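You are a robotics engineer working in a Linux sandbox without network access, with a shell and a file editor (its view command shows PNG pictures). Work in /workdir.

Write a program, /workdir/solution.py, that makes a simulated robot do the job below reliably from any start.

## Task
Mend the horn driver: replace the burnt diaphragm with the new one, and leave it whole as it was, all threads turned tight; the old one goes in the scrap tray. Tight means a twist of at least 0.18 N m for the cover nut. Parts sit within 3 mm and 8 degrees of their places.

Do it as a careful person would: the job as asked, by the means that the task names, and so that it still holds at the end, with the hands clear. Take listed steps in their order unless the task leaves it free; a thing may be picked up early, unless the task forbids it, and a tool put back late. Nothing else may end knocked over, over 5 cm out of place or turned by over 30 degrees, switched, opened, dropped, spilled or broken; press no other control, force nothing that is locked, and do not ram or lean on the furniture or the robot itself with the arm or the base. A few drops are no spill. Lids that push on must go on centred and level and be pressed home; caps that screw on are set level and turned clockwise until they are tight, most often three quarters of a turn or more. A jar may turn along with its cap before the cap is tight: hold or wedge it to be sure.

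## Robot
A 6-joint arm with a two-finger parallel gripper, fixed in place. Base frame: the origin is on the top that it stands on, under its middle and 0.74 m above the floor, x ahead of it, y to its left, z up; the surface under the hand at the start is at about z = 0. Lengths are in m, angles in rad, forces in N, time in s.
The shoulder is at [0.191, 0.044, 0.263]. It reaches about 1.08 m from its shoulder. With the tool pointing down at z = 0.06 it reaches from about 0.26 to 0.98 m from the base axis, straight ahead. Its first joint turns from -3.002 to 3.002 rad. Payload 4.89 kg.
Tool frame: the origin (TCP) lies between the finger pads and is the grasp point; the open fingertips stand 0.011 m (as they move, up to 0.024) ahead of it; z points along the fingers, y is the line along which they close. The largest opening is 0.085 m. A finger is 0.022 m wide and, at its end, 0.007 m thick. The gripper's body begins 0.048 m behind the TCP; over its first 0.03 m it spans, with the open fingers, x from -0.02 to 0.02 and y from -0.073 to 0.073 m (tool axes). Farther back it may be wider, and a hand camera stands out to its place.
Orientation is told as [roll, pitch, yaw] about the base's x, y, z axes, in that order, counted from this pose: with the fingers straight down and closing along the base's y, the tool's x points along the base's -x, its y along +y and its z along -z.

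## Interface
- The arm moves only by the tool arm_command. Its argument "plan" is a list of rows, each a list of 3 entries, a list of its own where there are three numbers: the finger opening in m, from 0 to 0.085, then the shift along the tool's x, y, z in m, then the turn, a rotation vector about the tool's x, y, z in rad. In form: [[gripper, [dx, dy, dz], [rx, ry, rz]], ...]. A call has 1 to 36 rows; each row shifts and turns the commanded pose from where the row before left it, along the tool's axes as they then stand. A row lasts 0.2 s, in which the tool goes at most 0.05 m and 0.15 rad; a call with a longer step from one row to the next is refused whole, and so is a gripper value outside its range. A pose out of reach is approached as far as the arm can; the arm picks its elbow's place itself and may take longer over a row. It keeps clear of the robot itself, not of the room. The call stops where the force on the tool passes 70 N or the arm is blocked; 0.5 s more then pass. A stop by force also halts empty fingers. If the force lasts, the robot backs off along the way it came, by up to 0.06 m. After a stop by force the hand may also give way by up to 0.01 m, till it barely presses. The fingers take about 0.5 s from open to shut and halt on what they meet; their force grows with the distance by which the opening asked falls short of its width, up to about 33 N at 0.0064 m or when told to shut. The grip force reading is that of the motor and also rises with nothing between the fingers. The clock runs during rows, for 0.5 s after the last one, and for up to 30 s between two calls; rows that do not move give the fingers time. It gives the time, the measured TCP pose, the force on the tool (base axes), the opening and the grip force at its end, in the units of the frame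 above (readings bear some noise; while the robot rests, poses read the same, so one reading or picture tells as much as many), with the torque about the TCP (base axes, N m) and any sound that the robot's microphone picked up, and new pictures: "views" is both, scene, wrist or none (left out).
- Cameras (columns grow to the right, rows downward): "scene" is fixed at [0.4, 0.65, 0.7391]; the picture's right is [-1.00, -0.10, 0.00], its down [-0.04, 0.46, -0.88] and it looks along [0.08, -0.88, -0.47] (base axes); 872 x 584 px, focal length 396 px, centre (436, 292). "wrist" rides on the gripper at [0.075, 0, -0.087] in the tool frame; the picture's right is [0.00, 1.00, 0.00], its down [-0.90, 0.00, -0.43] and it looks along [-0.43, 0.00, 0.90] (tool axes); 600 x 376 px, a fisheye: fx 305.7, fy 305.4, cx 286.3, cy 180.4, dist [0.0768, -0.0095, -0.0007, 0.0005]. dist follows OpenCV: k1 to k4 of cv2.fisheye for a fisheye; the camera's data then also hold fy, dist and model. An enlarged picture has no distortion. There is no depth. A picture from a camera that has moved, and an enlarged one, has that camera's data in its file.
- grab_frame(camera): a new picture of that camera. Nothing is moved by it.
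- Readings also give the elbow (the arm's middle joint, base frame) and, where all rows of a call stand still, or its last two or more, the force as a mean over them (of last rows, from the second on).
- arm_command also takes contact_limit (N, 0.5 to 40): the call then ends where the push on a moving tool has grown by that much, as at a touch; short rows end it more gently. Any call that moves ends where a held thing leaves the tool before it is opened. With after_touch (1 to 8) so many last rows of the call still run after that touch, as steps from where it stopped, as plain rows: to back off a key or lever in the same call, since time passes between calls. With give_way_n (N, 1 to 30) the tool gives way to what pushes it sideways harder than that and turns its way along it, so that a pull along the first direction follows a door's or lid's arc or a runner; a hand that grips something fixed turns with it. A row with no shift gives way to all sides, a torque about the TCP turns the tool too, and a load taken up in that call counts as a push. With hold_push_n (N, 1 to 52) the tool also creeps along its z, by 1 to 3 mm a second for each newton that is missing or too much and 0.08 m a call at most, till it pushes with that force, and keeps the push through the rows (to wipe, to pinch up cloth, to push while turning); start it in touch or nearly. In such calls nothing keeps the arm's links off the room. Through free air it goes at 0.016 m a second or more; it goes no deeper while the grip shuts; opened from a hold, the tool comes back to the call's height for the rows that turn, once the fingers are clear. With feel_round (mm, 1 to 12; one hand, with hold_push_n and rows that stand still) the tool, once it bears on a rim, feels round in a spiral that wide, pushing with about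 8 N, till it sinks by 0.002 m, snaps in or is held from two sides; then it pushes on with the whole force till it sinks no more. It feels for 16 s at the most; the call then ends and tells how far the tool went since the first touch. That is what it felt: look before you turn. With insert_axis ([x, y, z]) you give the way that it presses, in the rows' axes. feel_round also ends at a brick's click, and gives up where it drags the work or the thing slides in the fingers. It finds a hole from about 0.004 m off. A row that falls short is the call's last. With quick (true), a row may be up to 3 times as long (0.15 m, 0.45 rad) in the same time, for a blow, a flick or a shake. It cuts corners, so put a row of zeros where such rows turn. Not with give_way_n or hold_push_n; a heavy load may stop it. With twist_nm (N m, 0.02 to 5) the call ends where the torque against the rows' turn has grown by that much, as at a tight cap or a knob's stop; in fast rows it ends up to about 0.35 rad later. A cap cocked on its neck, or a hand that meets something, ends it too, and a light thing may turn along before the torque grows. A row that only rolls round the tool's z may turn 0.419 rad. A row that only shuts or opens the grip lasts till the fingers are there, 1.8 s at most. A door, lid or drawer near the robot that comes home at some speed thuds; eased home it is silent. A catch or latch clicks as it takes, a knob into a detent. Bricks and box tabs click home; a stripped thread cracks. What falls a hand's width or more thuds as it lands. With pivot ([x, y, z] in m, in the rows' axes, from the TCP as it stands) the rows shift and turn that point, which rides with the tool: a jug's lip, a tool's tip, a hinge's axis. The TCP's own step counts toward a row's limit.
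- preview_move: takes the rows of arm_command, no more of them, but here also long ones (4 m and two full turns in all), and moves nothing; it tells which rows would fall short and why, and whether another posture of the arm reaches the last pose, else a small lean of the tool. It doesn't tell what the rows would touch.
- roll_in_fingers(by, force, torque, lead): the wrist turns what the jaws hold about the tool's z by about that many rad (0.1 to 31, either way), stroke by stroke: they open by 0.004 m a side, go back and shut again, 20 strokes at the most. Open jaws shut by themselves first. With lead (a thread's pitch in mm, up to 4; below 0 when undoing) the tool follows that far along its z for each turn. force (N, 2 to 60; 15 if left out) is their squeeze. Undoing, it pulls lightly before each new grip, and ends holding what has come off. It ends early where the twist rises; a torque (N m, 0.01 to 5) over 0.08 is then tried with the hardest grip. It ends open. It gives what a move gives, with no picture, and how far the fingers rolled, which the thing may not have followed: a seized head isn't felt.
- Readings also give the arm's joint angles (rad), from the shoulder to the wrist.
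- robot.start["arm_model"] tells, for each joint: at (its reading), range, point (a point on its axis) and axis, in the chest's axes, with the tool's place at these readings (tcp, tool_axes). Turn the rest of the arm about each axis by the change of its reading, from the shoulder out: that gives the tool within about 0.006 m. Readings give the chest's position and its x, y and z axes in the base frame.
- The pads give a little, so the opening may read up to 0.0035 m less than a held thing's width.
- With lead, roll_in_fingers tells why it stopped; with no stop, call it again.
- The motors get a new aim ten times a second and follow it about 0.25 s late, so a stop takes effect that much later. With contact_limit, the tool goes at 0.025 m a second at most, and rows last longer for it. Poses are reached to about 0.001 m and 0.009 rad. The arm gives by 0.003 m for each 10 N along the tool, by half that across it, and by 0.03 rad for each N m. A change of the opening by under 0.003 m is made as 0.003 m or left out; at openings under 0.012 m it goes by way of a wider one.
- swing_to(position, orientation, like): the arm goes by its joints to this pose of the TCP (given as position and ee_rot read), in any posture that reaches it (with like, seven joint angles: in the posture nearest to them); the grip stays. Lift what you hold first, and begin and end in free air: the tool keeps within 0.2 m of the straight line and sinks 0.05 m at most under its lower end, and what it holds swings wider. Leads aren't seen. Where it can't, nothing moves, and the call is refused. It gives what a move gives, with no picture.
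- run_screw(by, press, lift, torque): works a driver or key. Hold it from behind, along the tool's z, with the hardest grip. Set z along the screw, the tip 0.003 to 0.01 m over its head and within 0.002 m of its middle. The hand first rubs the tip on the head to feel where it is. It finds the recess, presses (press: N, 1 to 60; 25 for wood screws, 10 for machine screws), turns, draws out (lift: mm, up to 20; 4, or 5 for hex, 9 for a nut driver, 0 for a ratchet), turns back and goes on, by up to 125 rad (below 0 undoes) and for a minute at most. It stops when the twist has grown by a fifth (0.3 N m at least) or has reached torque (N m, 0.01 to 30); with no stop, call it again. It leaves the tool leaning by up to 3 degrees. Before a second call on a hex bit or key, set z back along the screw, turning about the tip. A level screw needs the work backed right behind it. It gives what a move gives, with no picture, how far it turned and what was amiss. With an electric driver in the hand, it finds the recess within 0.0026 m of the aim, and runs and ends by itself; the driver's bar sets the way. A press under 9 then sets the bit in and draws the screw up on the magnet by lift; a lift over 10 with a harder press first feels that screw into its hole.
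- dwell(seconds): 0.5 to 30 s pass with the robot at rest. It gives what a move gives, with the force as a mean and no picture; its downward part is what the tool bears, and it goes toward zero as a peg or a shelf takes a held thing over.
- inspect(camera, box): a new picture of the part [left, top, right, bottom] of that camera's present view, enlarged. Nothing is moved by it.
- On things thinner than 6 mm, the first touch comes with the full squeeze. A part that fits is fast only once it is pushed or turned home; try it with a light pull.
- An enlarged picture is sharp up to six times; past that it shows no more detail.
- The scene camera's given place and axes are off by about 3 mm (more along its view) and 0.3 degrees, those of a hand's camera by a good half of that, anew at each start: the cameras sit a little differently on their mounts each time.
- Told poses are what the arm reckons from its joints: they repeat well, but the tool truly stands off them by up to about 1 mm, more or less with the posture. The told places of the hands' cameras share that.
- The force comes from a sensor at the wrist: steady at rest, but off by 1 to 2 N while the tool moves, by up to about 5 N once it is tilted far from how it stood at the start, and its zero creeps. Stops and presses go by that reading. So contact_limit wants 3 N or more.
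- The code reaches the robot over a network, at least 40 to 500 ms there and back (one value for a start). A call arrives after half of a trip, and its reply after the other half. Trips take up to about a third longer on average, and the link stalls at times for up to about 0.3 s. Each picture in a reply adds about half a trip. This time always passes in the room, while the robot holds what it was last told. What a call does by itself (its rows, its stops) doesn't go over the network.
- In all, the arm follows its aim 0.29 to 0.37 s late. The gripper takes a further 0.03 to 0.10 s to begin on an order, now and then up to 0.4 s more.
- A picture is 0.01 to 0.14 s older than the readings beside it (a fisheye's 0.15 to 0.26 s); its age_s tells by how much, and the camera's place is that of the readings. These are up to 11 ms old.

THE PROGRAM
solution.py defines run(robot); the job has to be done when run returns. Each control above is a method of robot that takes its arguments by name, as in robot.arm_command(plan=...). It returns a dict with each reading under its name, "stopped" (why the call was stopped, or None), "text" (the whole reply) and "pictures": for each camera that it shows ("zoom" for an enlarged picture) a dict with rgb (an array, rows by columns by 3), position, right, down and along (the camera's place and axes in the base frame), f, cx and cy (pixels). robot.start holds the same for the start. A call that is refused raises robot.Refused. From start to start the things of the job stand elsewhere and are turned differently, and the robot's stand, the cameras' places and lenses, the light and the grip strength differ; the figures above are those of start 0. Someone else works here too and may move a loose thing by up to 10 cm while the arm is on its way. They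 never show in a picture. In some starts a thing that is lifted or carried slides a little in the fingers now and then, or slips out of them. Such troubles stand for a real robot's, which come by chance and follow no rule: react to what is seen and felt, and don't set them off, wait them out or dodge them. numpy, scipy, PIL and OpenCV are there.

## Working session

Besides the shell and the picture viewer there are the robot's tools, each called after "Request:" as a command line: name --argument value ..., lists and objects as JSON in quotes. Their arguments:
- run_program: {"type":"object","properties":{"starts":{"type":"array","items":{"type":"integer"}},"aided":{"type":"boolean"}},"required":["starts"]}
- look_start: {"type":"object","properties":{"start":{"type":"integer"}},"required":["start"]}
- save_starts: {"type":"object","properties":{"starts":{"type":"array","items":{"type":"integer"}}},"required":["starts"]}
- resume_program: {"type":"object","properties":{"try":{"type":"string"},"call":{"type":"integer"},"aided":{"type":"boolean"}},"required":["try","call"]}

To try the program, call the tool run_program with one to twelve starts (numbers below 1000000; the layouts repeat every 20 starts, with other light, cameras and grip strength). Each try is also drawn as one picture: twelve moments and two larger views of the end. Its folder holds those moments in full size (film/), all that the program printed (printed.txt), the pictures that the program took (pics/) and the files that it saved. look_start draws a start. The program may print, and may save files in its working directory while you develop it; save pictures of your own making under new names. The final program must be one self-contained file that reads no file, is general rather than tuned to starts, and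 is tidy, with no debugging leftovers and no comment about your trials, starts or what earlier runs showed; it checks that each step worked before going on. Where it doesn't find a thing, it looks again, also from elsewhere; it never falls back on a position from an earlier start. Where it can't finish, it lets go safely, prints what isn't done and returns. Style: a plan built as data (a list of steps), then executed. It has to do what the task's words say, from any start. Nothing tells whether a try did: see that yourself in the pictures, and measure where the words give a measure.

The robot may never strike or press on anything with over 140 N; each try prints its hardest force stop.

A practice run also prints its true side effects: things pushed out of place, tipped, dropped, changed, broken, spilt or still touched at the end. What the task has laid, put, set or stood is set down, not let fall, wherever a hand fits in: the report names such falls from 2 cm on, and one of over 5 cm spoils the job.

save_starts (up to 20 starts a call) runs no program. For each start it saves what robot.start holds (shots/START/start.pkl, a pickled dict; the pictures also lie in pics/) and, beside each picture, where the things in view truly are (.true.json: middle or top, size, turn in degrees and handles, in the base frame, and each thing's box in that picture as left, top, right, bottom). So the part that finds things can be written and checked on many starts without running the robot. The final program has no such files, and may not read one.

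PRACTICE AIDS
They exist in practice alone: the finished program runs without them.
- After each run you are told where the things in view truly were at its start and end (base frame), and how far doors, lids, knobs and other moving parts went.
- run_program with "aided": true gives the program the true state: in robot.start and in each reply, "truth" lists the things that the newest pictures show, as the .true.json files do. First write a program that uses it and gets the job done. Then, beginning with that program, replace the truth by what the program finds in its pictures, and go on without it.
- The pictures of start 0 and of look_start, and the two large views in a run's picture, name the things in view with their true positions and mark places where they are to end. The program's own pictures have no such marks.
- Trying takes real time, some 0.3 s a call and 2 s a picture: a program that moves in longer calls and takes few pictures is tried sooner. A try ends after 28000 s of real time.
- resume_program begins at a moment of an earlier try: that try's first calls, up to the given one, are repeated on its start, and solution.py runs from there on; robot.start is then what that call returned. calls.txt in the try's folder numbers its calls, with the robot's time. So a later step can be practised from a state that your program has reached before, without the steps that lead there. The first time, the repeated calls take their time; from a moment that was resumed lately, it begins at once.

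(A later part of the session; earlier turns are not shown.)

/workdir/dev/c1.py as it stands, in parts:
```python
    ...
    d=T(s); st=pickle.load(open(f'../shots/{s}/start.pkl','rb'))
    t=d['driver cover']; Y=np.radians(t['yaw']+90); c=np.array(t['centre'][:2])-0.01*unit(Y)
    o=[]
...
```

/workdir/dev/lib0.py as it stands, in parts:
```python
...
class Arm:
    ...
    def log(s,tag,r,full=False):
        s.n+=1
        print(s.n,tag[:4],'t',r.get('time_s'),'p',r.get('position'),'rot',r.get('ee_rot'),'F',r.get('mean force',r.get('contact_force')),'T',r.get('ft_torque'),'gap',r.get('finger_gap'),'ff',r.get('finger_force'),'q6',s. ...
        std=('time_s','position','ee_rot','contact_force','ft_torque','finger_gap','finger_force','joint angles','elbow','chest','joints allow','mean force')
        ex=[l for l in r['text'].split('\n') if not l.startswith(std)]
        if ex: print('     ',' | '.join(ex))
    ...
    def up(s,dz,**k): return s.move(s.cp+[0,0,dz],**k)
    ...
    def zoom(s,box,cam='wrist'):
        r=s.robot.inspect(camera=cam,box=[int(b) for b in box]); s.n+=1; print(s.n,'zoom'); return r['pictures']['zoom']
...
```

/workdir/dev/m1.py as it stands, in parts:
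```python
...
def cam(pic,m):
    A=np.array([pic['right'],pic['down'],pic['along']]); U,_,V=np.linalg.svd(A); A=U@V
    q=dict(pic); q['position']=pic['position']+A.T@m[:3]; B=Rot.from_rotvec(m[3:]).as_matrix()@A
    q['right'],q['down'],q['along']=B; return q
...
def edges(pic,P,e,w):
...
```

View /tmp/g1.png

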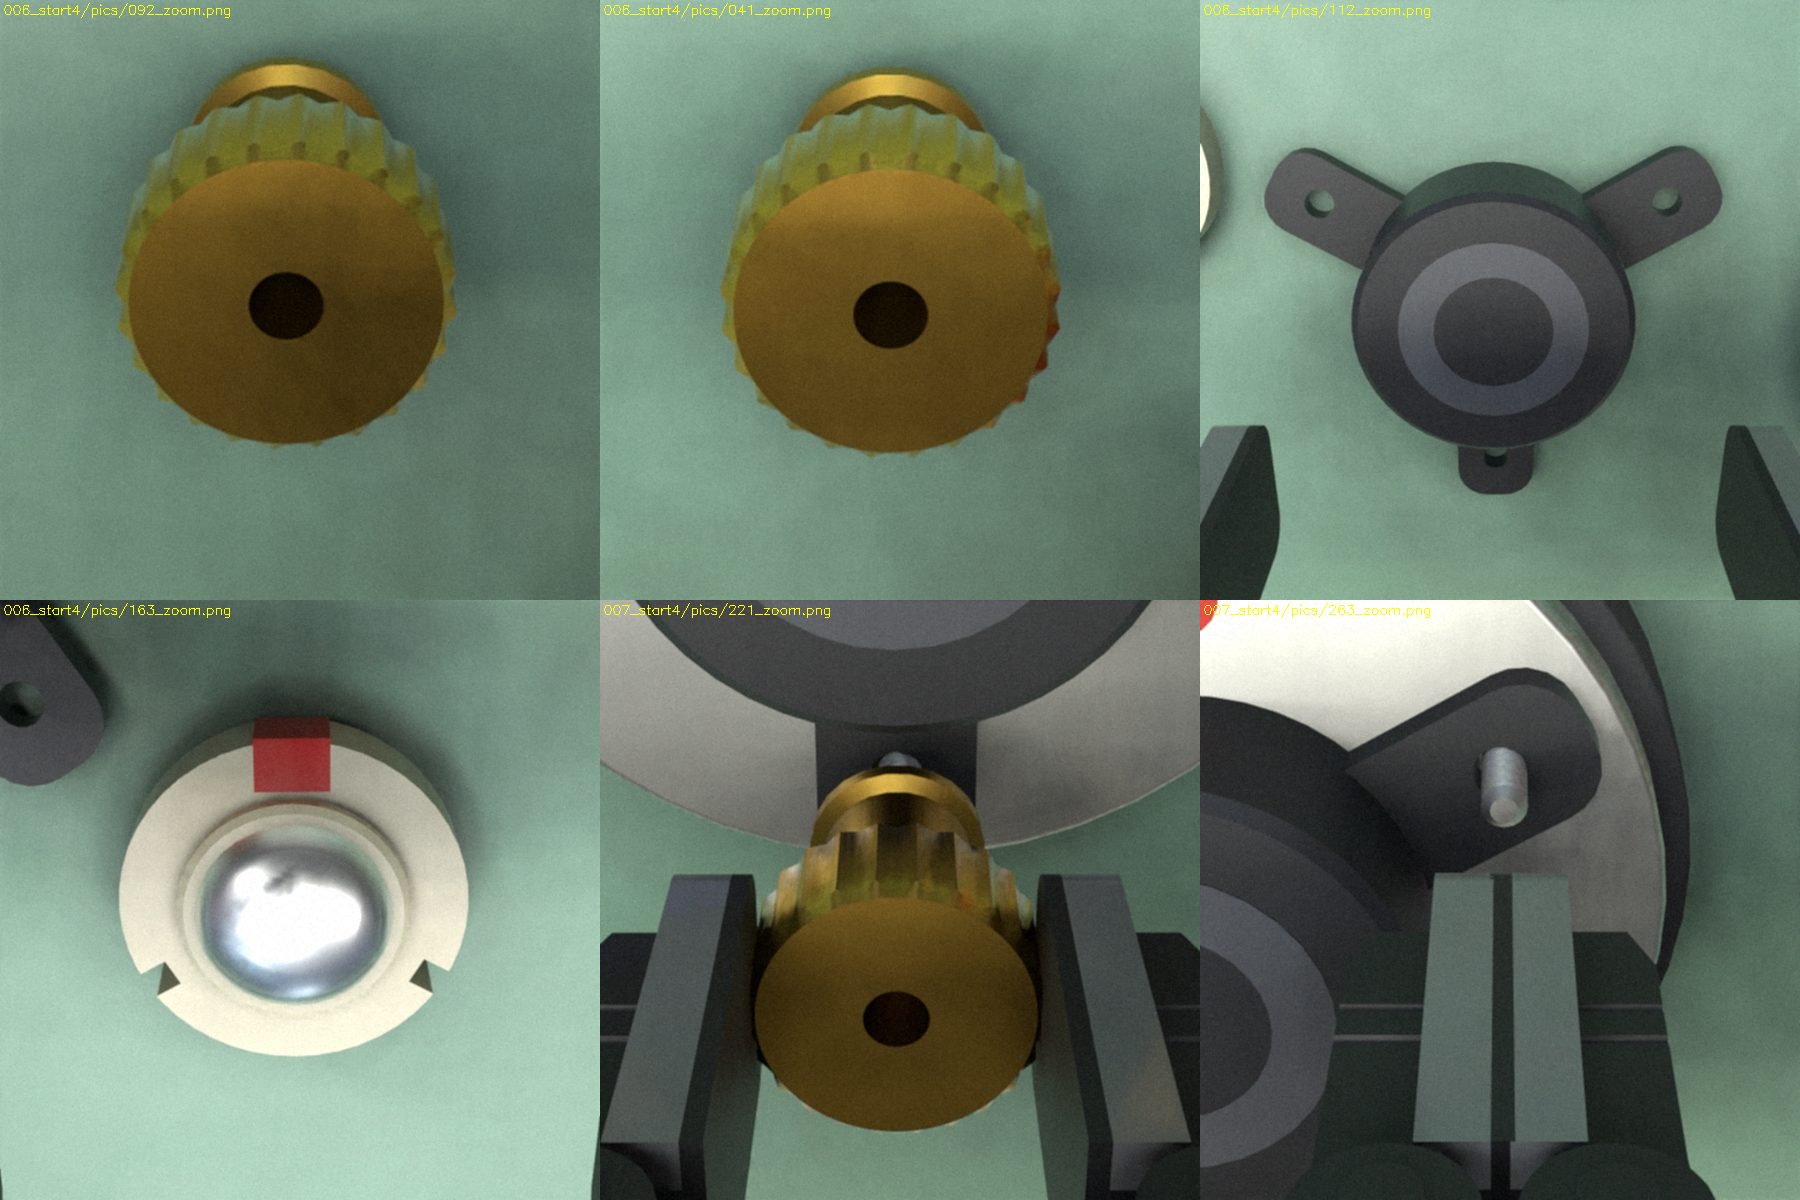

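```bash
mkdir -p /workdir/src && cd /workdir/src && cat > a_head.py <<'E'
"""Mend the horn driver: take it apart, scrap the burnt diaphragm, fit the new one, close it up.

Things are found by fitting models of their edges and colours to pictures. Poses are 4x4
matrices in the base frame. A part's origin is the middle of its foot, and its x axis points
to its red mark; the hand's heading is the side on which its camera stands.
"""
import cv2
import numpy as np
from scipy.optimize import least_squares
from scipy.spatial.transform import Rotation

PI = np.pi
FLIP = np.diag([1.0, -1.0, -1.0, 1.0])

PLATE_Z = 0.040
STUD_TOP_Z = 0.055
STUD_RADIUS = 0.042
STUD_ANGLES = (PI, PI / 3, -PI / 3)
NUT_SEAT_Z = 0.045
PITCH = 0.0008
TRAY_FLOOR_Z = 0.004


class Trouble(Exception):
    """A step did not go as it should; it may be tried again."""


# ---------------------------------------------------------------- geometry

def pose(x=0.0, y=0.0, z=0.0, yaw=0.0):
    c, s = np.cos(yaw), np.sin(yaw)
    return np.array([[c, -s, 0, x], [s, c, 0, y], [0, 0, 1, z], [0, 0, 0, 1.0]])


def nudge(steps):
    """Poses for rows of six numbers: a shift and a rotation vector."""
    steps = np.asarray(steps, float)
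    out = np.zeros(steps.shape[:-1] + (4, 4))
    out[..., :3, :3] = Rotation.from_rotvec(steps[..., 3:]).as_matrix()
    out[..., :3, 3] = steps[..., :3]
    out[..., 3, 3] = 1
    return out


def steps_of(frame):
    return np.r_[frame[:3, 3], Rotation.from_matrix(frame[:3, :3]).as_rotvec()]


def between(first, second):
    return np.linalg.inv(first) @ second


def carry(frame, points):
    return points @ np.swapaxes(frame[..., :3, :3], -1, -2) + frame[..., None, :3, 3]


def raised(frame, height):
    return pose(z=height) @ frame


def yaw_of(frame):
    return np.arctan2(frame[1, 0], frame[0, 0])


def tilt_of(frame):
    return np.arccos(np.clip(frame[2, 2], -1, 1))


def apart(first, second):
    return np.hypot(*(first[:2, 3] - second[:2, 3]))


def wrap(angle):
    return (angle + PI) % (2 * PI) - PI


def unit(angle):
    return np.stack([np.cos(angle), np.sin(angle)], -1)


E
cat > b_shapes.py <<'E'
# ---------------------------------------------------------------- models of the things
# A model's points are rows of nine numbers: the place, the way the edge runs there, and the
# way the point faces (it is seen only by a camera on that side).

def circle(radius, z, count=48, at=(0, 0), facing=0, skip=()):
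    """Points round a circle that face up, or outward (facing 1), or inward (-1)."""
    angle = np.arange(count) * 2 * PI / count
    for middle, half in skip:
        angle = angle[np.abs(wrap(angle - middle)) > half]
    out, rows = unit(angle), np.zeros((len(angle), 9))
    rows[:, :2], rows[:, 2], rows[:, 3:5] = at + radius * out, z, unit(angle + PI / 2)
    rows[:, 6:8], rows[:, 8] = facing * out, facing == 0
    return rows


def line(start, end, z, count=8, facing=(0, 0, 1)):
    run, rows = np.subtract(end, start), np.zeros((count, 9))
    rows[:, :2] = start + np.linspace(0, 1, count)[:, None] * run
    rows[:, 2], rows[:, 3:5], rows[:, 6:] = z, run / np.hypot(*run), facing
    return rows


def placed(frame, *groups):
    rows = np.vstack(groups)
    turn = frame[:3, :3].T
    return np.hstack([carry(frame, rows[:, :3]), rows[:, 3:6] @ turn, rows[:, 6:] @ turn])


def copies(angles, *groups):
    return np.vstack([placed(pose(yaw=angle), *groups) for angle in angles])


def halo(radius, height):
    """Points that show just outside the outline of an upright cylinder."""
    return np.vstack([circle(radius, 0, 20, facing=1), circle(radius, height, 20, facing=-1)])


class Shape:
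    """What a thing looks like: its edges, and groups of points that have a known colour."""

    def __init__(self, radius, height, edges, body, around, turns=1):
        self.radius, self.height, self.turns = radius, height, turns
        self.edges = np.vstack(edges)
        self.body = [(colour, np.vstack(groups)) for colour, *groups in body]
        self.around = around


EAR_GAPS = [(angle, 0.42) for angle in STUD_ANGLES]
NOTCHES = (2 * PI / 3, -2 * PI / 3)
DOT = circle(0.005, 0.0402, 32, at=(0.040, 0))
PLATE_RIM = circle(0.0554, PLATE_Z, 96)
PLATE_COLOURS = [("grey", circle(0.049, PLATE_Z, 36, skip=EAR_GAPS)),
                 ("red", circle(0.0025, PLATE_Z, 6, at=(0.040, 0)))]
COVER_RINGS = np.vstack([circle(0.012, 0.0243, 32), circle(0.019, 0.0243, 48)])
NUT_HOLE = circle(0.00275, 0.031, 24)
NUT_FACE = circle(0.0116, 0.031, 48)

DRIVER = Shape(0.06, PLATE_Z, [PLATE_RIM, DOT], PLATE_COLOURS, ("table", halo(0.072, PLATE_Z)))
WHOLE_DRIVER = Shape(
    0.06, 0.076,
    [DOT, placed(pose(z=PLATE_Z), COVER_RINGS), circle(0.0554, PLATE_Z, 60, skip=EAR_GAPS),
     copies(STUD_ANGLES, placed(pose(STUD_RADIUS, 0, NUT_SEAT_Z), NUT_HOLE, NUT_FACE[::2]))],
    PLATE_COLOURS + [("grey", circle(0.008, 0.064, 6), circle(0.018, 0.064, 12)),
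                     ("brass", copies(STUD_ANGLES, circle(0.007, 0.072, 8, at=(STUD_RADIUS, 0))))],
    ("table", halo(0.078, 0.05)))
COVER = Shape(
    0.052, 0.024,
    [COVER_RINGS, circle(0.027, 0.024, 36),
     copies(STUD_ANGLES, line((0.032, 0.009), (0.045, 0.009), 0.005, facing=(0, -1, 0.05)),
            line((0.032, -0.009), (0.045, -0.009), 0.005, facing=(0, 1, 0.05)),
            line((0.032, 0.009), (0.045, 0.009), 0.0, facing=(0, 1, 0)),
            line((0.032, -0.009), (0.045, -0.009), 0.0, facing=(0, -1, 0)))],
    [("grey", circle(0.01, 0.024, 8), circle(0.024, 0.024, 20)),
     ("grey", copies(STUD_ANGLES, line((0.034, 0.006), (0.048, 0.005), 0.005, 4),
                     line((0.034, -0.006), (0.048, -0.005), 0.005, 4)))],
    ("not grey", np.vstack([circle(0.036, 0, 24, facing=1, skip=EAR_GAPS),
                            circle(0.036, 0.024, 24, facing=-1, skip=EAR_GAPS)])), turns=3)
RING = Shape(
    0.024, 0.010, [circle(0.024, 0.010, 72), circle(0.016, 0.010, 60)],
    [("blue", circle(0.018, 0.010, 20), circle(0.022, 0.010, 20))],
    ("not blue", np.vstack([halo(0.027, 0.010), circle(0.006, 0.005, 12)])), turns=0)
NUT = Shape(
    0.013, 0.031, [NUT_HOLE, NUT_FACE, circle(0.009, 0.0, 24, facing=1, skip=())],
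    [("brass", circle(0.006, 0.031, 10), circle(0.010, 0.031, 16))],
    ("not brass", halo(0.017, 0.031)), turns=0)
TRAY = Shape(
    0.07, 0.03,
    [copies((0, PI), line((0.065, -0.045), (0.065, 0.045), 0.03, 20),
            line((-0.055, 0.055), (0.055, 0.055), 0.03, 20))],
    [("red", copies((0, PI), *[line((-0.058, y), (0.058, y), 0.03) for y in (0.03, 0.048)]))],
    ("not red", copies((0, PI), *[line(start, end, z, facing=np.multiply(out, way))
                                  for z, way in ((0, 1), (0.03, -1)) for start, end, out in
                                  (((0.074, -0.05), (0.074, 0.05), (1, 0, 0)),
                                   ((-0.06, 0.064), (0.06, 0.064), (0, 1, 0)))])), turns=2)


def diaphragm(colour):
    mark = [line((0.0175, side), (0.0232, side), 0.0101, 12) for side in (0.005, -0.005)]
    mark += [line((0.0168, -0.004), (0.0168, 0.004), 0.0101)]
    notch = [line((0.021, side), (0.0234, side), 0.010, 4) for side in (0.002, -0.002)]
    cuts = [(0, 0.26)] + [(angle, 0.13) for angle in NOTCHES]
    return Shape(
        0.024, 0.018, [circle(0.024, 0.010, 90, skip=cuts), copies(NOTCHES, *notch)] + mark,
        [(colour, circle(0.019, 0.010, 24, skip=cuts), circle(0.022, 0.010, 24, skip=cuts)),
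         ("red", line((0.019, -0.003), (0.019, 0.003), 0.010, 3),
          line((0.022, -0.003), (0.022, 0.003), 0.010, 3))],
        ("not " + colour, halo(0.028, 0.010)))


NEW_DIAPHRAGM, BURNT_DIAPHRAGM = diaphragm("grey"), diaphragm("brown")


E
cat > c_vision.py <<'E'
# ---------------------------------------------------------------- pictures

HUES = {"red": (-22, 20, 0.4), "brown": (-58, -22, 0.25), "brass": (-105, -55, 0.25),
        "blue": (105, 165, 0.35), "green": (-200, -125, 0.09)}
FLAT = np.array([1, 1, 0, 0, 0, 1.0])
FREE = np.ones(6)


class Camera:
    """What is learnt about a camera: how it truly sits, and the table's colour in it."""

    def __init__(self):
        self.mount = np.zeros(6)
        self.table = None


class View:
    """One picture, with the means to compare it with models."""

    def __init__(self, picture, camera):
        self.data, self.camera, self.cache = picture, camera, {}
        self.rgb = cv2.GaussianBlur(np.asarray(picture["rgb"], np.float32), (0, 0), 0.9)
        self.told = np.eye(4)
        axes = np.transpose([picture["right"], picture["down"], picture["along"]])
        self.told[:3, :3] = Rotation.from_matrix(axes).as_matrix()
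        self.told[:3, 3] = picture["position"]
        level = np.log(self.rgb + 5)
        self.chroma = level[..., ::2] - level[..., 1:2]
        if camera.table is None:
            self.learn_table()

    def learn_table(self):
        green = self.chroma[(self.colour("green") > 0) & (self.rgb[..., 1] > 60)]
        if len(green) > 2000:
            self.camera.table = np.median(green, axis=0)

    @property
    def place(self):
        return self.told @ nudge(self.camera.mount)

    def project(self, points, place=None):
        """Where points show, as array indices (column, row)."""
        place, data = self.place if place is None else place, self.data
        local = (points - place[:3, 3]) @ place[:3, :3]
        if data.get("model") == "fisheye":
            off = np.hypot(local[..., 0], local[..., 1]) + 1e-12
            angle = np.arctan2(off, local[..., 2])
            scale = angle * np.polyval([*data["dist"][::-1], 1], angle ** 2) / off
        else:
            scale = 1 / np.maximum(local[..., 2], 1e-3)
        focal = (data["f"], data.get("fy", data["f"]))
        return local[..., :2] * scale[..., None] * focal + (data["cx"] - 0.5, data["cy"] - 0.5)

    def pixel(self, point):
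        """The size of one pixel at this point, in m."""
        return np.linalg.norm(point - self.told[:3, 3]) / self.data["f"]

    def inside(self, pixels):
        return ((pixels > 1) & (pixels < np.subtract(self.rgb.shape[1::-1], 2))).all(-1)

    @staticmethod
    def sample(image, pixels):
        pixels = np.clip(pixels, -9, 9999).astype(np.float32)
        return cv2.remap(image, pixels[..., 0], pixels[..., 1], cv2.INTER_LINEAR)

    def colour(self, name):
        """1 where the picture has this colour, else 0."""
        if name not in self.cache:
            strength = np.linalg.norm(self.chroma, axis=2)
            if name.startswith("not "):
                mask = self.colour(name[4:]) == 0
            elif name == "grey":
                mask = (strength < 0.3) & (self.colour("table") == 0)
            elif name == "table" and self.camera.table is not None:
                table = self.camera.table
                off = np.linalg.norm(self.chroma - table, axis=2)
                mask = (off < 0.085) & (self.rgb[..., 1] > 45)
            else:
                low, high, least = HUES["green" if name == "table" else name]
                hue = np.degrees(np.arctan2(self.chroma[..., 1], self.chroma[..., 0]))
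                mask = ((hue - low) % 360 < high - low) & (strength > least)
            self.cache[name] = mask.astype(np.float32)
        return self.cache[name]

    def grain(self, blur):
        """Which way edges run at each pixel (as a doubled angle), whatever their contrast."""
        if blur not in self.cache:
            if blur:
                field = cv2.GaussianBlur(self.grain(0), (0, 0), blur) * np.hypot(1, blur / 2.5)
            else:
                dx, dy = (cv2.Sobel(self.rgb, -1, *way, scale=0.125) for way in ((1, 0), (0, 1)))
                xx, yy, xy = (cv2.GaussianBlur((a * b).sum(2), (0, 0), 0.8)
                              for a, b in ((dx, dx), (dy, dy), (dx, dy)))
                energy = xx + yy
                field = np.dstack([yy - xx, -2 * xy]) / (
                    energy + 5 * np.median(energy) + 2)[..., None]
            self.cache[blur] = field.astype(np.float32)
        return self.cache[blur]

    def facing(self, rows, frames):
        eye = np.einsum("...i,...ij->...j", self.told[:3, 3] - frames[..., :3, 3],
                        frames[..., :3, :3])
        return eye @ rows[:, 6:].T > (rows[:, :3] * rows[:, 6:]).sum(1)

    def trace(self, rows, frames):
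        """Where edge points show, and which way their edges run there."""
        pixels = self.project(carry(frames, rows[:, :3]))
        run = self.project(carry(frames, rows[:, :3] + 1e-4 * rows[:, 3:6])) - pixels
        return pixels, run / (np.linalg.norm(run, axis=-1, keepdims=True) + 1e-12)

    def mean(self, values, rows, frames):
        seen = self.facing(rows, frames)
        return (values * seen).sum(-1) / np.maximum(seen.sum(-1), 1)

    def colour_match(self, colour, rows, frames):
        values = self.sample(self.colour(colour), self.project(carry(frames, rows[:, :3])))
        return self.mean(values, rows, frames)

    def edge_match(self, rows, frames, blur=0.0):
        pixels, run = self.trace(rows, frames)
        blur = round(blur / self.pixel(frames[0, :3, 3]))
        field, (x, y) = self.sample(self.grain(blur), pixels), np.moveaxis(run, -1, 0)
        return self.mean(field[..., 0] * (x * x - y * y) + field[..., 1] * 2 * x * y, rows, frames)

    def nearest_edges(self, rows, frame, reach):
        """For model points: the point, the picture's best edge near it, and that edge's normal."""
        pixels, run = self.trace(rows, frame)
        normal = run[:, ::-1] * (1, -1)
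        width = max(reach / self.pixel(frame[:3, 3]), 1.5)
        offsets = np.arange(-np.ceil(2 * width) - 2, np.ceil(2 * width) + 3) / 2
        across = pixels[:, None] + offsets[:, None] * normal[:, None]
        profile = sum(self.sample(self.rgb, across + k * run[:, None]) for k in (-1.5, 0, 1.5)) / 3
        slope, offsets = np.linalg.norm(profile[:, 2:] - profile[:, :-2], axis=2), offsets[1:-1]
        peaks = (slope[:, 1:-1] >= slope[:, :-2]) & (slope[:, 1:-1] > slope[:, 2:])
        merit = peaks * np.sqrt(slope[:, 1:-1]) * np.exp(-0.5 * (offsets[1:-1] / width) ** 2)
        best, each = merit.argmax(1) + 1, np.arange(len(rows))
        before, peak, after = (slope[each, best + k] for k in (-1, 0, 1))
        shift = offsets[best] + np.clip((after - before) / (2 * peak - before - after + 1e-6), -1, 1) / 4
        good = ((merit.max(1) > 0) & (peak > 2.5) & self.facing(rows, frame)
                & self.inside(across[:, [0, -1]]).all(1))
        return rows[good, :3], (pixels + shift[:, None] * normal)[good], normal[good]


def colour_score(views, shape, frames):
    body = [np.mean([view.colour_match(*group, frames) for group in shape.body], 0) for view in views]
    around = [view.colour_match(*shape.around, frames) for view in views]
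    return np.mean(body, 0), np.mean(around, 0)


def edge_score(views, shape, frames, blur=0.0):
    return np.mean([view.edge_match(shape.edges, frames, blur) for view in views], 0)


def fit(views, shape, frame, freedom, reach=0.0012, calibrate=False):
    """Settle a pose onto the pictures' edges; to calibrate, the camera's mounting as well."""
    camera, start = views[0].camera, frame
    leeway = np.r_[freedom * (0.004, 0.004, 0.004, 0.15, 0.15, 0.15 * (shape.turns > 0)),
                   np.repeat((0.002, 0.003), 3) * calibrate]
    loose = leeway > 0
    mount, guess = camera.mount, np.zeros(loose.sum())

    def unpack(values):
        steps = np.zeros(12)
        steps[loose] = values * leeway[loose]
        return start @ nudge(steps[:6]), mount + steps[6:]

    def misses(values):
        trial, seat = unpack(values)
        out = [((view.project(carry(trial, points), view.told @ nudge(seat)) - pixels) * normal).sum(1)
               / max(0.2 * window / view.pixel(start[:3, 3]), 0.4)
               for view, (points, pixels, normal) in zip(views, found)]
        out = np.concatenate(out)
        return np.r_[np.sign(out) * np.sqrt(np.log1p(out ** 2)), values]

    for window in np.geomspace(reach, 0.0004, 5 if calibrate else 3):
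        found = [view.nearest_edges(shape.edges, frame, window) for view in views]
        guess = least_squares(misses, guess, diff_step=None, max_nfev=25).x
        frame, camera.mount = unpack(guess)
    return frame


class Sighting:
    """A pose, and how well the pictures bear it out."""

    def __init__(self, views, shape, frame):
        self.shape, self.frame = shape, frame
        self.edges = edge_score(views, shape, frame[None])[0]
        self.body, self.around = (score[0] for score in colour_score(views, shape, frame[None]))
        self.merit = self.edges + self.body + self.around / 2
        self.sure = self.edges > 0.45 and self.body > 0.65


def search(views, shape, guess, spread, most=1, allowed=None):
    """The best sightings within a spread (six half-ranges) of a guess, best first."""
    rng = np.random.default_rng(0)
    spread = np.array(spread, float)
    spread[5] = min(spread[5], PI / shape.turns) if shape.turns else 0
    pitch = np.clip(shape.radius / 5, 0.004, 0.009)
    count = int(np.clip(4 * spread[0] * spread[1] / pitch ** 2 * 2, 1500, 120000))
    steps = rng.uniform(-1, 1, (count, 6)) * spread

    def frames_of(steps):
        return guess @ nudge(steps * (1, 1, 1, 1, 1, 0)) @ nudge(steps * (0, 0, 0, 0, 0, 1))

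    def colours(frames):
        body, around = colour_score(views, shape, frames)
        return body + np.minimum(body, around)

    if allowed is not None:
        steps = steps[allowed(frames_of(steps)[:, :2, 3])]
    scores = np.concatenate([colours(frames_of(part)) for part in
                             np.array_split(steps, len(steps) // 4000 + 1) if len(part)] or [[]])
    found = []
    while len(found) < most and len(steps):
        seed = steps[scores.argmax()]
        near = np.hypot(*(steps - seed)[:, :2].T) < 1.2 * shape.radius
        best = steps[near][np.argsort(-scores[near])[:30]]
        steps, scores = steps[~near], scores[~near]
        for size, turn in ((0.004, PI), (0.0025, 0), (0.0015, 0), (0.001, 0), (0.0006, 0)):
            angle = size / min(shape.radius, 0.03)
            scale = np.minimum((size, size, size, angle, angle, max(angle, turn)), spread / 2)
            crowd = np.repeat(best, 60 if turn else 25, 0)
            crowd = np.vstack([best, crowd + rng.normal(size=crowd.shape) * scale])
            crowd[:, :5] = np.clip(crowd[:, :5], -spread[:5], spread[:5])
            crowd[:, 5] = wrap(crowd[:, 5] * shape.turns) / max(shape.turns, 1)
            crowd = crowd[np.abs(crowd[:, 5]) <= spread[5]]
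            frames = frames_of(crowd)
            merit = colours(frames) + 1.5 * edge_score(views, shape, frames, size / 2)
            best = crowd[np.argsort(-merit)[:30]]
        frame = fit(views, shape, frames_of(best[0]), np.maximum(spread > 0, FLAT))
        found.append(Sighting(views, shape, frame))
    return sorted(found, key=lambda sighting: -sighting.merit)


E
cd ../dev; cat > v.py <<'E'
import json,glob,pickle,time,sys
exec(''.join(open('/workdir/src/'+f).read() for f in ('a_head.py','b_shapes.py','c_vision.py')))
np.set_printoptions(precision=4,suppress=True,linewidth=200)
def load(f):
    d=json.load(open(f.replace('.png','.json')))
    for k in ('position','right','down','along','dist'):
        if k in d: d[k]=np.array(d[k])
    d['rgb']=cv2.imread(f)[...,::-1].copy(); return d
def truths(s):
    d={}
    for c in ('scene','wrist'):
        for t in json.load(open(f'/workdir/shots/{s}/pics/000_{c}.true.json'))['things']: d.setdefault(t['name'],t)
    return d
def true_driver(s):
    t=truths(s%20)['driver cover']; Y=np.radians(t['yaw']+90); c=np.array(t['centre'][:2])-0.01*unit(Y); return pose(*c,0,Y+PI)
def draw(view,items,scale=1):
    im=np.ascontiguousarray(view.data['rgb'][...,::-1]).copy()
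    if scale!=1: im=cv2.resize(im,None,fx=scale,fy=scale,interpolation=cv2.INTER_CUBIC)
    for shape,fr in items:
        rows=shape.edges[view.facing(shape.edges,fr)]
        for u in view.project(carry(fr,rows[:,:3])):
            cv2.circle(im,tuple(int(x) for x in np.clip(((u+0.5)*scale-0.5)*16,-1e5,1e5)),20,(255,0,255),-1,cv2.LINE_AA,4)
    return im
def show(s): 
    f=s.frame; return '(%.4f %.4f %.4f yaw %.1f tilt %.1f) e%.2f b%.2f a%.2f m%.2f'%(*f[:3,3],np.degrees(yaw_of(f)),np.degrees(tilt_of(f)),s.edges,s.body,s.around,s.merit)
def sheet(ims,out,n=3,w=600):
    L=[]
    h=max(int(i.shape[0]*w/i.shape[1]) for i in ims)
    for im in ims:
        im=cv2.resize(im,(w,int(im.shape[0]*w/im.shape[1])),interpolation=cv2.INTER_AREA); c=np.zeros((h,w,3),np.uint8); c[:im.shape[0]]=im; L.append(c)
    while len(L)%n: L.append(L[0]*0)
    cv2.imwrite(out,np.vstack([np.hstack(L[i:i+n]) for i in range(0,len(L),n)]))
E
cat > t1.py <<'E'
from v import *
for s in range(20):
    st=pickle.load(open(f'../shots/{s}/start.pkl','rb')); T=true_driver(s)
    for cam in ('scene','wrist'):
        t=time.time(); v=View(st['pictures'][cam],Camera())
        r=search([v],WHOLE_DRIVER,pose(),(0.95,0.95,0,0,0,PI),4,lambda xy:(np.hypot(*xy.T)<0.95)&(np.hypot(*xy.T)>0.25))
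        print(s,cam,'err %.3f yaw %4.0f'%(apart(r[0].frame,T),np.degrees(wrap(yaw_of(r[0].frame)-yaw_of(T)))),show(r[0])[-24:],'| next',show(r[1])[-24:],'%.3f'%apart(r[1].frame,T),'%.1fs'%(time.time()-t))
E
python3 t1.py
```

```text
0 scene err 0.005 yaw   -0  e0.35 b0.71 a0.92 m1.52 | next  e0.22 b0.53 a0.46 m0.98 0.211 1.6s
0 wrist err 0.002 yaw    0  e0.69 b0.89 a0.94 m2.05 | next  e0.08 b0.68 a0.60 m1.06 0.209 1.9s
1 scene err 0.001 yaw  120  e0.63 b0.73 a1.00 m1.86 | next  e0.14 b0.50 a0.45 m0.87 0.370 1.5s
1 wrist err 0.003 yaw  120  e0.52 b0.68 a0.70 m1.55 | next  e0.21 b0.61 a0.45 m1.04 0.312 1.8s
2 scene err 0.005 yaw    0  e0.75 b0.82 a1.00 m2.07 | next  e0.11 b0.51 a0.40 m0.82 0.384 1.7s
2 wrist err 0.003 yaw   -0  e0.82 b0.83 a1.00 m2.15 | next  e0.14 b0.57 a0.40 m0.91 0.265 1.9s
3 scene err 0.002 yaw    0  e0.69 b0.58 a1.00 m1.77 | next  e0.09 b0.49 a0.35 m0.75 0.509 1.8s
3 wrist err 0.001 yaw    0  e0.55 b0.89 a0.90 m1.89 | next  e0.27 b0.59 a0.75 m1.24 0.072 2.2s
4 scene err 0.005 yaw   -0  e0.77 b0.97 a1.00 m2.25 | next  e0.16 b0.47 a0.50 m0.88 0.196 1.5s
4 wrist err 0.004 yaw -120  e0.63 b0.58 a0.65 m1.54 | next  e0.13 b0.53 a0.51 m0.91 0.219 2.0s
5 scene err 0.004 yaw   -0  e0.64 b0.73 a0.98 m1.86 | next  e0.09 b0.50 a0.55 m0.86 0.296 1.7s
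5 wrist err 0.001 yaw   -0  e0.39 b0.74 a0.77 m1.51 | next  e0.20 b0.57 a0.40 m0.96 0.252 2.1s
6 scene err 0.002 yaw    0  e0.73 b0.88 a1.00 m2.12 | next  e0.10 b0.52 a0.50 m0.86 0.302 1.5s
6 wrist err 0.002 yaw   -0  e0.81 b0.98 a1.00 m2.29 | next  e0.19 b0.61 a0.40 m1.00 0.210 2.0s
7 scene err 0.003 yaw    0  e0.72 b0.81 a1.00 m2.03 | next  e0.28 b0.59 a0.40 m1.07 0.300 1.7s
7 wrist err 0.298 yaw  -20  e0.37 b0.64 a0.27 m1.14 | next  e0.22 b0.53 a0.45 m0.98 0.300 1.9s
8 scene err 0.002 yaw   -0  e0.82 b0.99 a1.00 m2.31 | next  e0.15 b0.71 a0.50 m1.11 0.247 1.6s
8 wrist err 0.002 yaw  120  e0.70 b0.57 a0.65 m1.59 | next  e0.34 b0.64 a0.40 m1.18 0.237 1.8s
9 scene err 0.004 yaw    0  e0.72 b0.56 a1.00 m1.77 | next  e0.22 b0.58 a0.55 m1.07 0.239 1.6s
9 wrist err 0.513 yaw  149  e0.16 b0.75 a0.25 m1.03 | next  e0.17 b0.63 a0.35 m0.97 0.428 2.0s
10 scene err 0.004 yaw   -0  e0.78 b0.99 a1.00 m2.27 | next  e0.33 b0.68 a0.40 m1.21 0.302 1.6s
10 wrist err 0.289 yaw -119  e0.29 b0.57 a0.44 m1.09 | next  e0.24 b0.63 a0.31 m1.02 0.301 1.8s
11 scene err 0.003 yaw    0  e0.77 b0.79 a1.00 m2.05 | next  e0.24 b0.44 a0.55 m0.95 0.459 1.7s
11 wrist err 0.002 yaw    0  e0.80 b0.80 a0.75 m1.97 | next  e0.32 b0.67 a0.30 m1.13 0.270 1.9s
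12 scene err 0.004 yaw    0  e0.72 b0.80 a1.00 m2.02 | next  e0.21 b0.46 a0.55 m0.95 0.391 1.6s
12 wrist err 0.002 yaw   -0  e0.84 b0.87 a1.00 m2.21 | next  e0.04 b0.67 a0.70 m1.07 0.236 1.9s
13 scene err 0.003 yaw   -0  e0.61 b0.93 a0.95 m2.02 | next  e0.25 b0.57 a0.45 m1.05 0.291 1.6s
13 wrist err 0.002 yaw   -0  e0.85 b1.00 a1.00 m2.35 | next  e0.37 b0.65 a0.40 m1.22 0.234 1.8s
14 scene err 0.011 yaw    0  e0.56 b0.96 a0.95 m1.99 | next  e0.25 b0.61 a0.39 m1.05 0.304 1.6s
14 wrist err 0.001 yaw    0  e0.68 b0.96 a0.90 m2.09 | next  e0.32 b0.69 a0.45 m1.24 0.308 1.9s
15 scene err 0.001 yaw   -0  e0.66 b0.51 a1.00 m1.67 | next  e0.06 b0.50 a0.45 m0.79 0.399 1.7s
15 wrist err 0.002 yaw    0  e0.52 b0.83 a0.95 m1.83 | next  e0.30 b0.56 a0.50 m1.11 0.191 1.8s
16 scene err 0.001 yaw   -0  e0.82 b0.77 a1.00 m2.09 | next  e0.10 b0.50 a0.40 m0.79 0.408 1.6s
16 wrist err 0.003 yaw    0  e0.75 b0.97 a0.87 m2.16 | next  e0.21 b0.65 a0.30 m1.01 0.204 1.9s
17 scene err 0.002 yaw    1  e0.75 b0.77 a1.00 m2.02 | next e-0.00 b0.49 a0.50 m0.74 1.527 1.5s
17 wrist err 0.287 yaw  169  e0.29 b0.59 a0.50 m1.13 | next  e0.28 b0.50 a0.45 m1.00 0.220 1.8s
18 scene err 0.001 yaw    0  e0.64 b0.65 a1.00 m1.80 | next  e0.06 b0.50 a0.40 m0.76 0.476 1.6s
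18 wrist err 0.004 yaw -120  e0.28 b0.55 a0.65 m1.15 | next  e0.26 b0.50 a0.40 m0.96 0.325 1.9s
19 scene err 0.003 yaw    0  e0.73 b0.68 a1.00 m1.91 | next  e0.09 b0.50 a0.35 m0.76 0.438 1.5s
19 wrist err 0.213 yaw  -76  e0.07 b0.61 a0.57 m0.96 | next  e0.03 b0.67 a0.30 m0.84 0.166 1.8s
```

```bash
cd /workdir/dev; cat > t2.py <<'E'
from v import *
def calib(run):
    s=int(run.split('start')[1]); cam=Camera(); View(load(sorted(glob.glob(f'../runs/{run}/pics/*wrist.png'))[1]),cam)
    fs=sorted(glob.glob(f'../runs/{run}/pics/*zoom.png')); fs=fs[:3] if '006' in run else fs[1:4]
    vs=[View(load(f),cam) for f in fs]; T=true_driver(s)
    r=search(vs[-1:],WHOLE_DRIVER,T@pose(0.005,0.003,0,2.1),(0.015,0.015,0,0,0,PI))[0]
    f=fit(vs,WHOLE_DRIVER,r.frame,FLAT,0.004,True)
    f=fit(vs,WHOLE_DRIVER,f,FLAT,0.0008,True)
    return cam,vs,f,T
def radial(view,rows,frame):
    pts,pix,n=view.nearest_edges(rows,frame,0.0005)
    if len(pts)<5: return None
    c=pts.mean(0) if len(pts)==len(rows) else rows[:,:3].mean(0)*(np.hypot(*rows[:,:2].mean(0))>0.02)
    e=pts-c; e[:,2]=0; e/=np.linalg.norm(e,axis=1)[:,None]
    u=view.project(carry(frame,pts)); du=((view.project(carry(frame,pts+1e-4*e))-u)*n).sum(1)
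    return ((pix-u)*n).sum(1)/du*0.1,np.degrees(np.arctan2(e[:,1],e[:,0]))
if __name__=='__main__':
  for run in ('006_start4','008_start1','008_start8','008_start9','008_start13','008_start16'):
    t=time.time(); cam,vs,f,T=calib(run)
    print(run,show(Sighting(vs,WHOLE_DRIVER,f)),steps_of(between(T,f))*1000,cam.mount*1000,'%.1fs'%(time.time()-t))
    for name,rows,fr in (('dot',DOT,f),('rim',PLATE_RIM,f),('g1',COVER_RINGS[:32],raised(f,.04)),('g2',COVER_RINGS[32:],raised(f,.04)),('ctop',circle(0.027,0.024),raised(f,.04)),('hole',NUT_HOLE,f@pose(-.042,0,.045)),('face',NUT_FACE,f@pose(-.042,0,.045))):
        print('   ',name,[ '%.2f'%np.median(radial(v,rows,fr)[0]) for v in vs],end='')
    print()
E
python3 t2.py
```

```text
006_start4 (0.2399 -0.6000 0.0000 yaw -179.8 tilt 0.0) e0.85 b0.98 a0.33 m2.00 [ 0.136  -0.032   0.      0.      0.      3.0117] [-0.5109  1.5427 -1.4865  7.9037  4.604   1.7951] 1.0s
    dot ['0.14', '-0.08', '-0.11']    rim ['-0.05', '-0.05', '0.03']    g1 ['-0.07', '-0.04', '-0.06']    g2 ['-0.09', '-0.01', '-0.02']    ctop ['0.03', '0.06', '0.03']    hole ['-0.01', '0.03', '-0.01']    face ['0.33', '0.40', '0.46']
008_start1 (0.5997 -0.1405 0.0000 yaw 90.3 tilt 0.0) e0.92 b0.98 a0.52 m2.16 [-0.5029  0.3299  0.      0.      0.      4.7267] [-1.1739 -1.1382 -1.5911 -3.5225  0.0555  0.6999] 0.9s
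    dot ['-0.04', '-0.08', '-0.08']    rim ['-0.19', '-0.21', '-0.01']    g1 ['-0.01', '-0.08', '-0.07']    g2 ['-0.02', '-0.03', '0.03']    ctop ['0.09', '0.01', '0.11']    hole ['-0.01', '-0.02', '-0.02']    face ['0.47', '0.44', '0.47']
008_start8 (0.2407 -0.5497 0.0000 yaw 179.8 tilt 0.0) e0.92 b0.98 a0.49 m2.15 [-0.7035 -0.2657  0.      0.      0.     -2.8603] [-2.446  -0.0643  0.1184  0.8945  5.9628  1.8733] 0.8s
    dot ['0.04', '-0.01', '-0.03']    rim ['-0.14', '-0.01', '0.02']    g1 ['-0.05', '-0.06', '-0.04']    g2 ['-0.07', '-0.01', '-0.00']    ctop ['-0.00', '0.02', '0.05']    hole ['0.06', '0.07', '0.07']    face ['0.39', '0.38', '0.46']
008_start9 (0.1901 -0.5501 0.0000 yaw 180.0 tilt 0.0) e0.93 b0.98 a0.57 m2.20 [-0.133   0.0848  0.      0.      0.     -0.3076] [-1.0265 -3.2055 -2.2088 -1.9535  1.0572  0.8432] 0.8s
    dot ['-0.02', '-0.01', '-0.03']    rim ['-0.23', '-0.02', '0.04']    g1 ['-0.02', '-0.06', '-0.05']    g2 ['-0.04', '-0.02', '-0.00']    ctop ['0.02', '0.01', '0.05']    hole ['0.05', '0.04', '0.08']    face ['0.46', '0.44', '0.47']
008_start13 (0.4879 -0.1481 0.0000 yaw -134.9 tilt 0.0) e0.91 b0.98 a0.53 m2.17 [-0.0073 -0.0141  0.      0.      0.      1.6968] [-0.7636  1.0834 -0.5323 -0.5158 -2.7382 -1.3446] 0.8s
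    dot ['-0.00', '-0.01', '-0.02']    rim ['-0.13', '-0.04', '0.05']    g1 ['-0.01', '-0.06', '-0.03']    g2 ['-0.00', '-0.04', '0.00']    ctop ['0.06', '0.01', '0.06']    hole ['0.10', '0.06', '0.05']    face ['0.41', '0.45', '0.43']
008_start16 (0.1414 0.5999 0.0000 yaw -179.8 tilt 0.0) e0.87 b0.98 a0.47 m2.09 [-1.3544  0.0871  0.      0.      0.      2.7175] [ 1.529   0.6289  1.8038 -1.8533  1.7132 -0.227 ] 0.8s
    dot ['-0.05', '-0.07', '-0.08']    rim ['-0.22', '0.02', '-0.00']    g1 ['-0.03', '-0.05', '-0.08']    g2 ['-0.04', '-0.00', '-0.04']    ctop ['0.04', '0.07', '0.01']    hole ['0.01', '-0.01', '0.01']    face ['0.45', '0.46', '0.41']
```

```bash
cd /workdir/dev; sed -i 's/NUT_FACE = circle(0.0116/NUT_FACE = circle(0.012/' ../src/b_shapes.py; cat > t3.py <<'E'
from t2 import *
cam,vs,f,T=calib('006_start4')
def V(n,run='006_start4'): return View(load(f'../runs/{run}/pics/{n:03d}_zoom.png'),cam)
def tool(v):
    C=np.eye(4); C[:3,:3]=np.array([[0,1,0],[-0.9,0,-0.43],[-0.43,0,0.9]]).T; C[:3,:3]=Rotation.from_matrix(C[:3,:3]).as_matrix(); C[:3,3]=(0.075,0,-0.087)
    return v.told@np.linalg.inv(C)
fl=(0.01,0.01,0,0,0,PI); fr=(0.005,0.005,0.005,0.25,0.25,0.4)
cases=[(92,NUT,pose(.12,-.68),fl),(41,NUT,pose(.12,-.52),fl),(96,COVER,raised(T,.04),fl),(96,DRIVER,T,fl),(104,COVER,-0.0293,fr),(112,COVER,pose(.24,-.735,0,PI),fl),
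(116,RING,raised(T,.05),fl),(116,DRIVER,T,fl),(125,RING,-0.022,fr),(132,RING,pose(.34,-.70),fl),(137,BURNT_DIAPHRAGM,raised(T,.04),fl),(145,BURNT_DIAPHRAGM,-0.0224,fr),(154,BURNT_DIAPHRAGM,pose(.182,-.413,.004),fl),
(157,DRIVER,T,fl),(163,NEW_DIAPHRAGM,pose(.212,-.817),fl),(169,NEW_DIAPHRAGM,-0.0224,fr),(172,NEW_DIAPHRAGM,-0.0224,fr),(172,DRIVER,T,fl),(175,NEW_DIAPHRAGM,-0.0224,fr),(178,NEW_DIAPHRAGM,-0.0224,fr),(183,NEW_DIAPHRAGM,raised(T,.04),fl),
(1204,COVER,-0.0293,fr),(1204,DRIVER,T,fl),(1221,NUT,-0.0455,fr),(1281,NUT,-0.0455,fr)]
ims=[]
for n,sh,g,sp in cases:
    v=V(n) if n<1000 else V(n-1000,'007_start4'); t=time.time(); name=[k for k,x in globals().items() if x is sh and k.isupper()][0]
    hand=np.isscalar(g)
    if hand: g=tool(v)@FLIP@pose(z=g)
    r=search([v],sh,g,sp)[0]; ff=fit([v],sh,r.frame,FREE)
    print(n,name,show(r),'| free',steps_of(between(g if hand else r.frame,ff))*[1e3,1e3,1e3,57,57,57],'%.1fs'%(time.time()-t)); ims.append(draw(v,[(sh,r.frame)]))
sheet(ims,'/tmp/g1.png',5,380)
E
python3 t3.py | sed 's/\([0-9]\.[0-9][0-9]\)[0-9][0-9] /\1 /7g'
```

```text
92 NUT (0.1203 -0.6810 0.0000 yaw 0.0 tilt 0.0) e0.78 b1.00 a0.85 m2.21 | free [ 0.9847  0.0469 -0.5714  0.08 -1.33  0.    ] 0.2s
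41 NUT (0.1207 -0.5204 0.0000 yaw 0.0 tilt 0.0) e0.77 b1.00 a0.85 m2.20 | free [ 0.8745  0.103  -0.3172  0.2244 -1.32  0.    ] 0.2s
96 COVER (0.2399 -0.6001 0.0400 yaw -179.9 tilt 0.0) e0.80 b1.00 a0.07 m1.83 | free [-0.0892 -0.1047 -0.1421 -0.29  0.08  0.15  ] 0.3s
96 DRIVER (0.2400 -0.6000 0.0000 yaw -179.8 tilt 0.0) e0.80 b1.00 a0.25 m1.92 | free [-0.4096  0.0061 -0.496   0.106   0.4944  0.0482] 0.2s
104 COVER (0.2398 -0.6004 0.0997 yaw -179.7 tilt 0.3) e0.73 b1.00 a0.55 m2.01 | free [-0.2315  0.2774 -0.6145 -0.24  0.06  0.3875] 0.3s
112 COVER (0.2402 -0.7361 0.0000 yaw -179.9 tilt 0.0) e0.82 b1.00 a1.00 m2.32 | free [-0.119  -0.1405 -0.2482 -0.3744  0.04  0.2029] 0.3s
116 RING (0.2399 -0.6000 0.0500 yaw 180.0 tilt 0.0) e0.86 b1.00 a1.00 m2.36 | free [-0.1246 -0.0266 -0.2033 -0.29  0.17  0.    ] 0.2s
116 DRIVER (0.2400 -0.6000 0.0000 yaw -179.7 tilt 0.0) e0.76 b1.00 a0.25 m1.88 | free [-0.4231 -0.1166 -0.4165 -0.11  0.51 -0.0548] 0.3s
125 RING (0.2399 -0.6002 0.0998 yaw -179.8 tilt 0.4) e0.61 b1.00 a1.00 m2.11 | free [-0.6447  0.2897 -0.8635 -0.50 -0.00 -0.0014] 0.2s
132 RING (0.3402 -0.7000 0.0000 yaw 0.0 tilt 0.0) e0.85 b1.00 a1.00 m2.35 | free [ 0.1613  0.0619 -0.4683  0.42  0.09  0.    ] 0.2s
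137 BURNT_DIAPHRAGM (0.2402 -0.5998 0.0400 yaw -179.6 tilt 0.0) e0.88 b0.98 a1.00 m2.36 | free [-0.0449 -0.0512 -0.0555 -0.39  0.19  0.0485] 0.2s
145 BURNT_DIAPHRAGM (0.2397 -0.6003 0.1004 yaw -179.7 tilt 0.7) e0.74 b0.98 a1.00 m2.21 | free [ 0.2614  0.252  -0.4758 -0.9729 -0.07  0.0883] 0.2s
154 BURNT_DIAPHRAGM (0.1823 -0.4137 0.0040 yaw -179.7 tilt 0.0) e0.81 b0.98 a1.00 m2.29 | free [ 0.0893 -0.0448  0.2706 -0.30  0.10  0.0766] 0.2s
157 DRIVER (0.2400 -0.5999 0.0000 yaw -179.7 tilt 0.0) e0.80 b1.00 a0.20 m1.90 | free [-0.5827 -0.2082 -0.5249 -0.43  0.66 -0.1411] 0.2s
163 NEW_DIAPHRAGM (0.2109 -0.8165 0.0000 yaw 27.6 tilt 0.0) e0.96 b0.98 a1.00 m2.44 | free [ 0.0109 -0.029  -0.0402 -0.1696 -0.55  0.0154] 0.2s
169 NEW_DIAPHRAGM (0.2103 -0.8169 0.0995 yaw 27.6 tilt 0.6) e0.86 b0.98 a0.80 m2.24 | free [-0.0209  0.314  -0.5912 -0.1594 -0.35  0.5774] 0.3s
172 NEW_DIAPHRAGM (0.2391 -0.6008 0.0969 yaw -174.8 tilt 1.1) e0.84 b0.98 a0.35 m1.99 | free [ 0.0692  0.1786 -0.5411 -0.23 -0.79  5.5881] 0.2s
172 DRIVER (0.2398 -0.6000 0.0000 yaw -180.0 tilt 0.0) e0.70 b1.00 a0.34 m1.87 | free [-0.8505 -0.2793 -0.3065 -0.39  1.08  0.1602] 0.2s
175 NEW_DIAPHRAGM (0.2409 -0.6007 0.0575 yaw -174.6 tilt 13.6) e0.44 b0.98 a0.30 m1.57 | free [-1.707   0.1414  4.1015  0.2394 13.26  5.7217] 0.3s
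178 NEW_DIAPHRAGM (0.2395 -0.6007 0.0445 yaw -173.8 tilt 11.3) e0.79 b0.98 a0.00 m1.77 | free [-0.7859  0.0257  0.2927 -0.75 11.52  6.5898] 0.2s
183 NEW_DIAPHRAGM (0.2403 -0.6005 0.0400 yaw -179.1 tilt 0.0) e0.96 b0.98 a0.00 m1.94 | free [-0.1117 -0.0516 -0.1821 -0.29  0.24  0.0176] 0.2s
1204 COVER (0.2407 -0.6009 0.0700 yaw -179.7 tilt 0.3) e0.67 b1.00 a0.30 m1.82 | free [-1.4056  0.2748 -0.8586 -0.284   0.22  0.2401] 0.3s
1204 DRIVER (0.2399 -0.6001 0.0000 yaw -179.6 tilt 0.0) e0.57 b1.00 a0.60 m1.87 | free [-0.9688 -0.0624 -0.0416 -0.16  1.25 -0.2613] 0.2s
1221 NUT (0.2826 -0.6003 0.0596 yaw -180.0 tilt 0.3) e0.84 b1.00 a1.00 m2.34 | free [-0.6307  0.2101 -0.2849 -0.27  0.27  0.0023] 0.2s
1281 NUT (0.2211 -0.6373 0.0603 yaw 179.9 tilt 0.5) e0.81 b1.00 a1.00 m2.31 | free [-0.0282  0.1556 -0.0341 -0.39  0.18  0.0058] 0.2s
```

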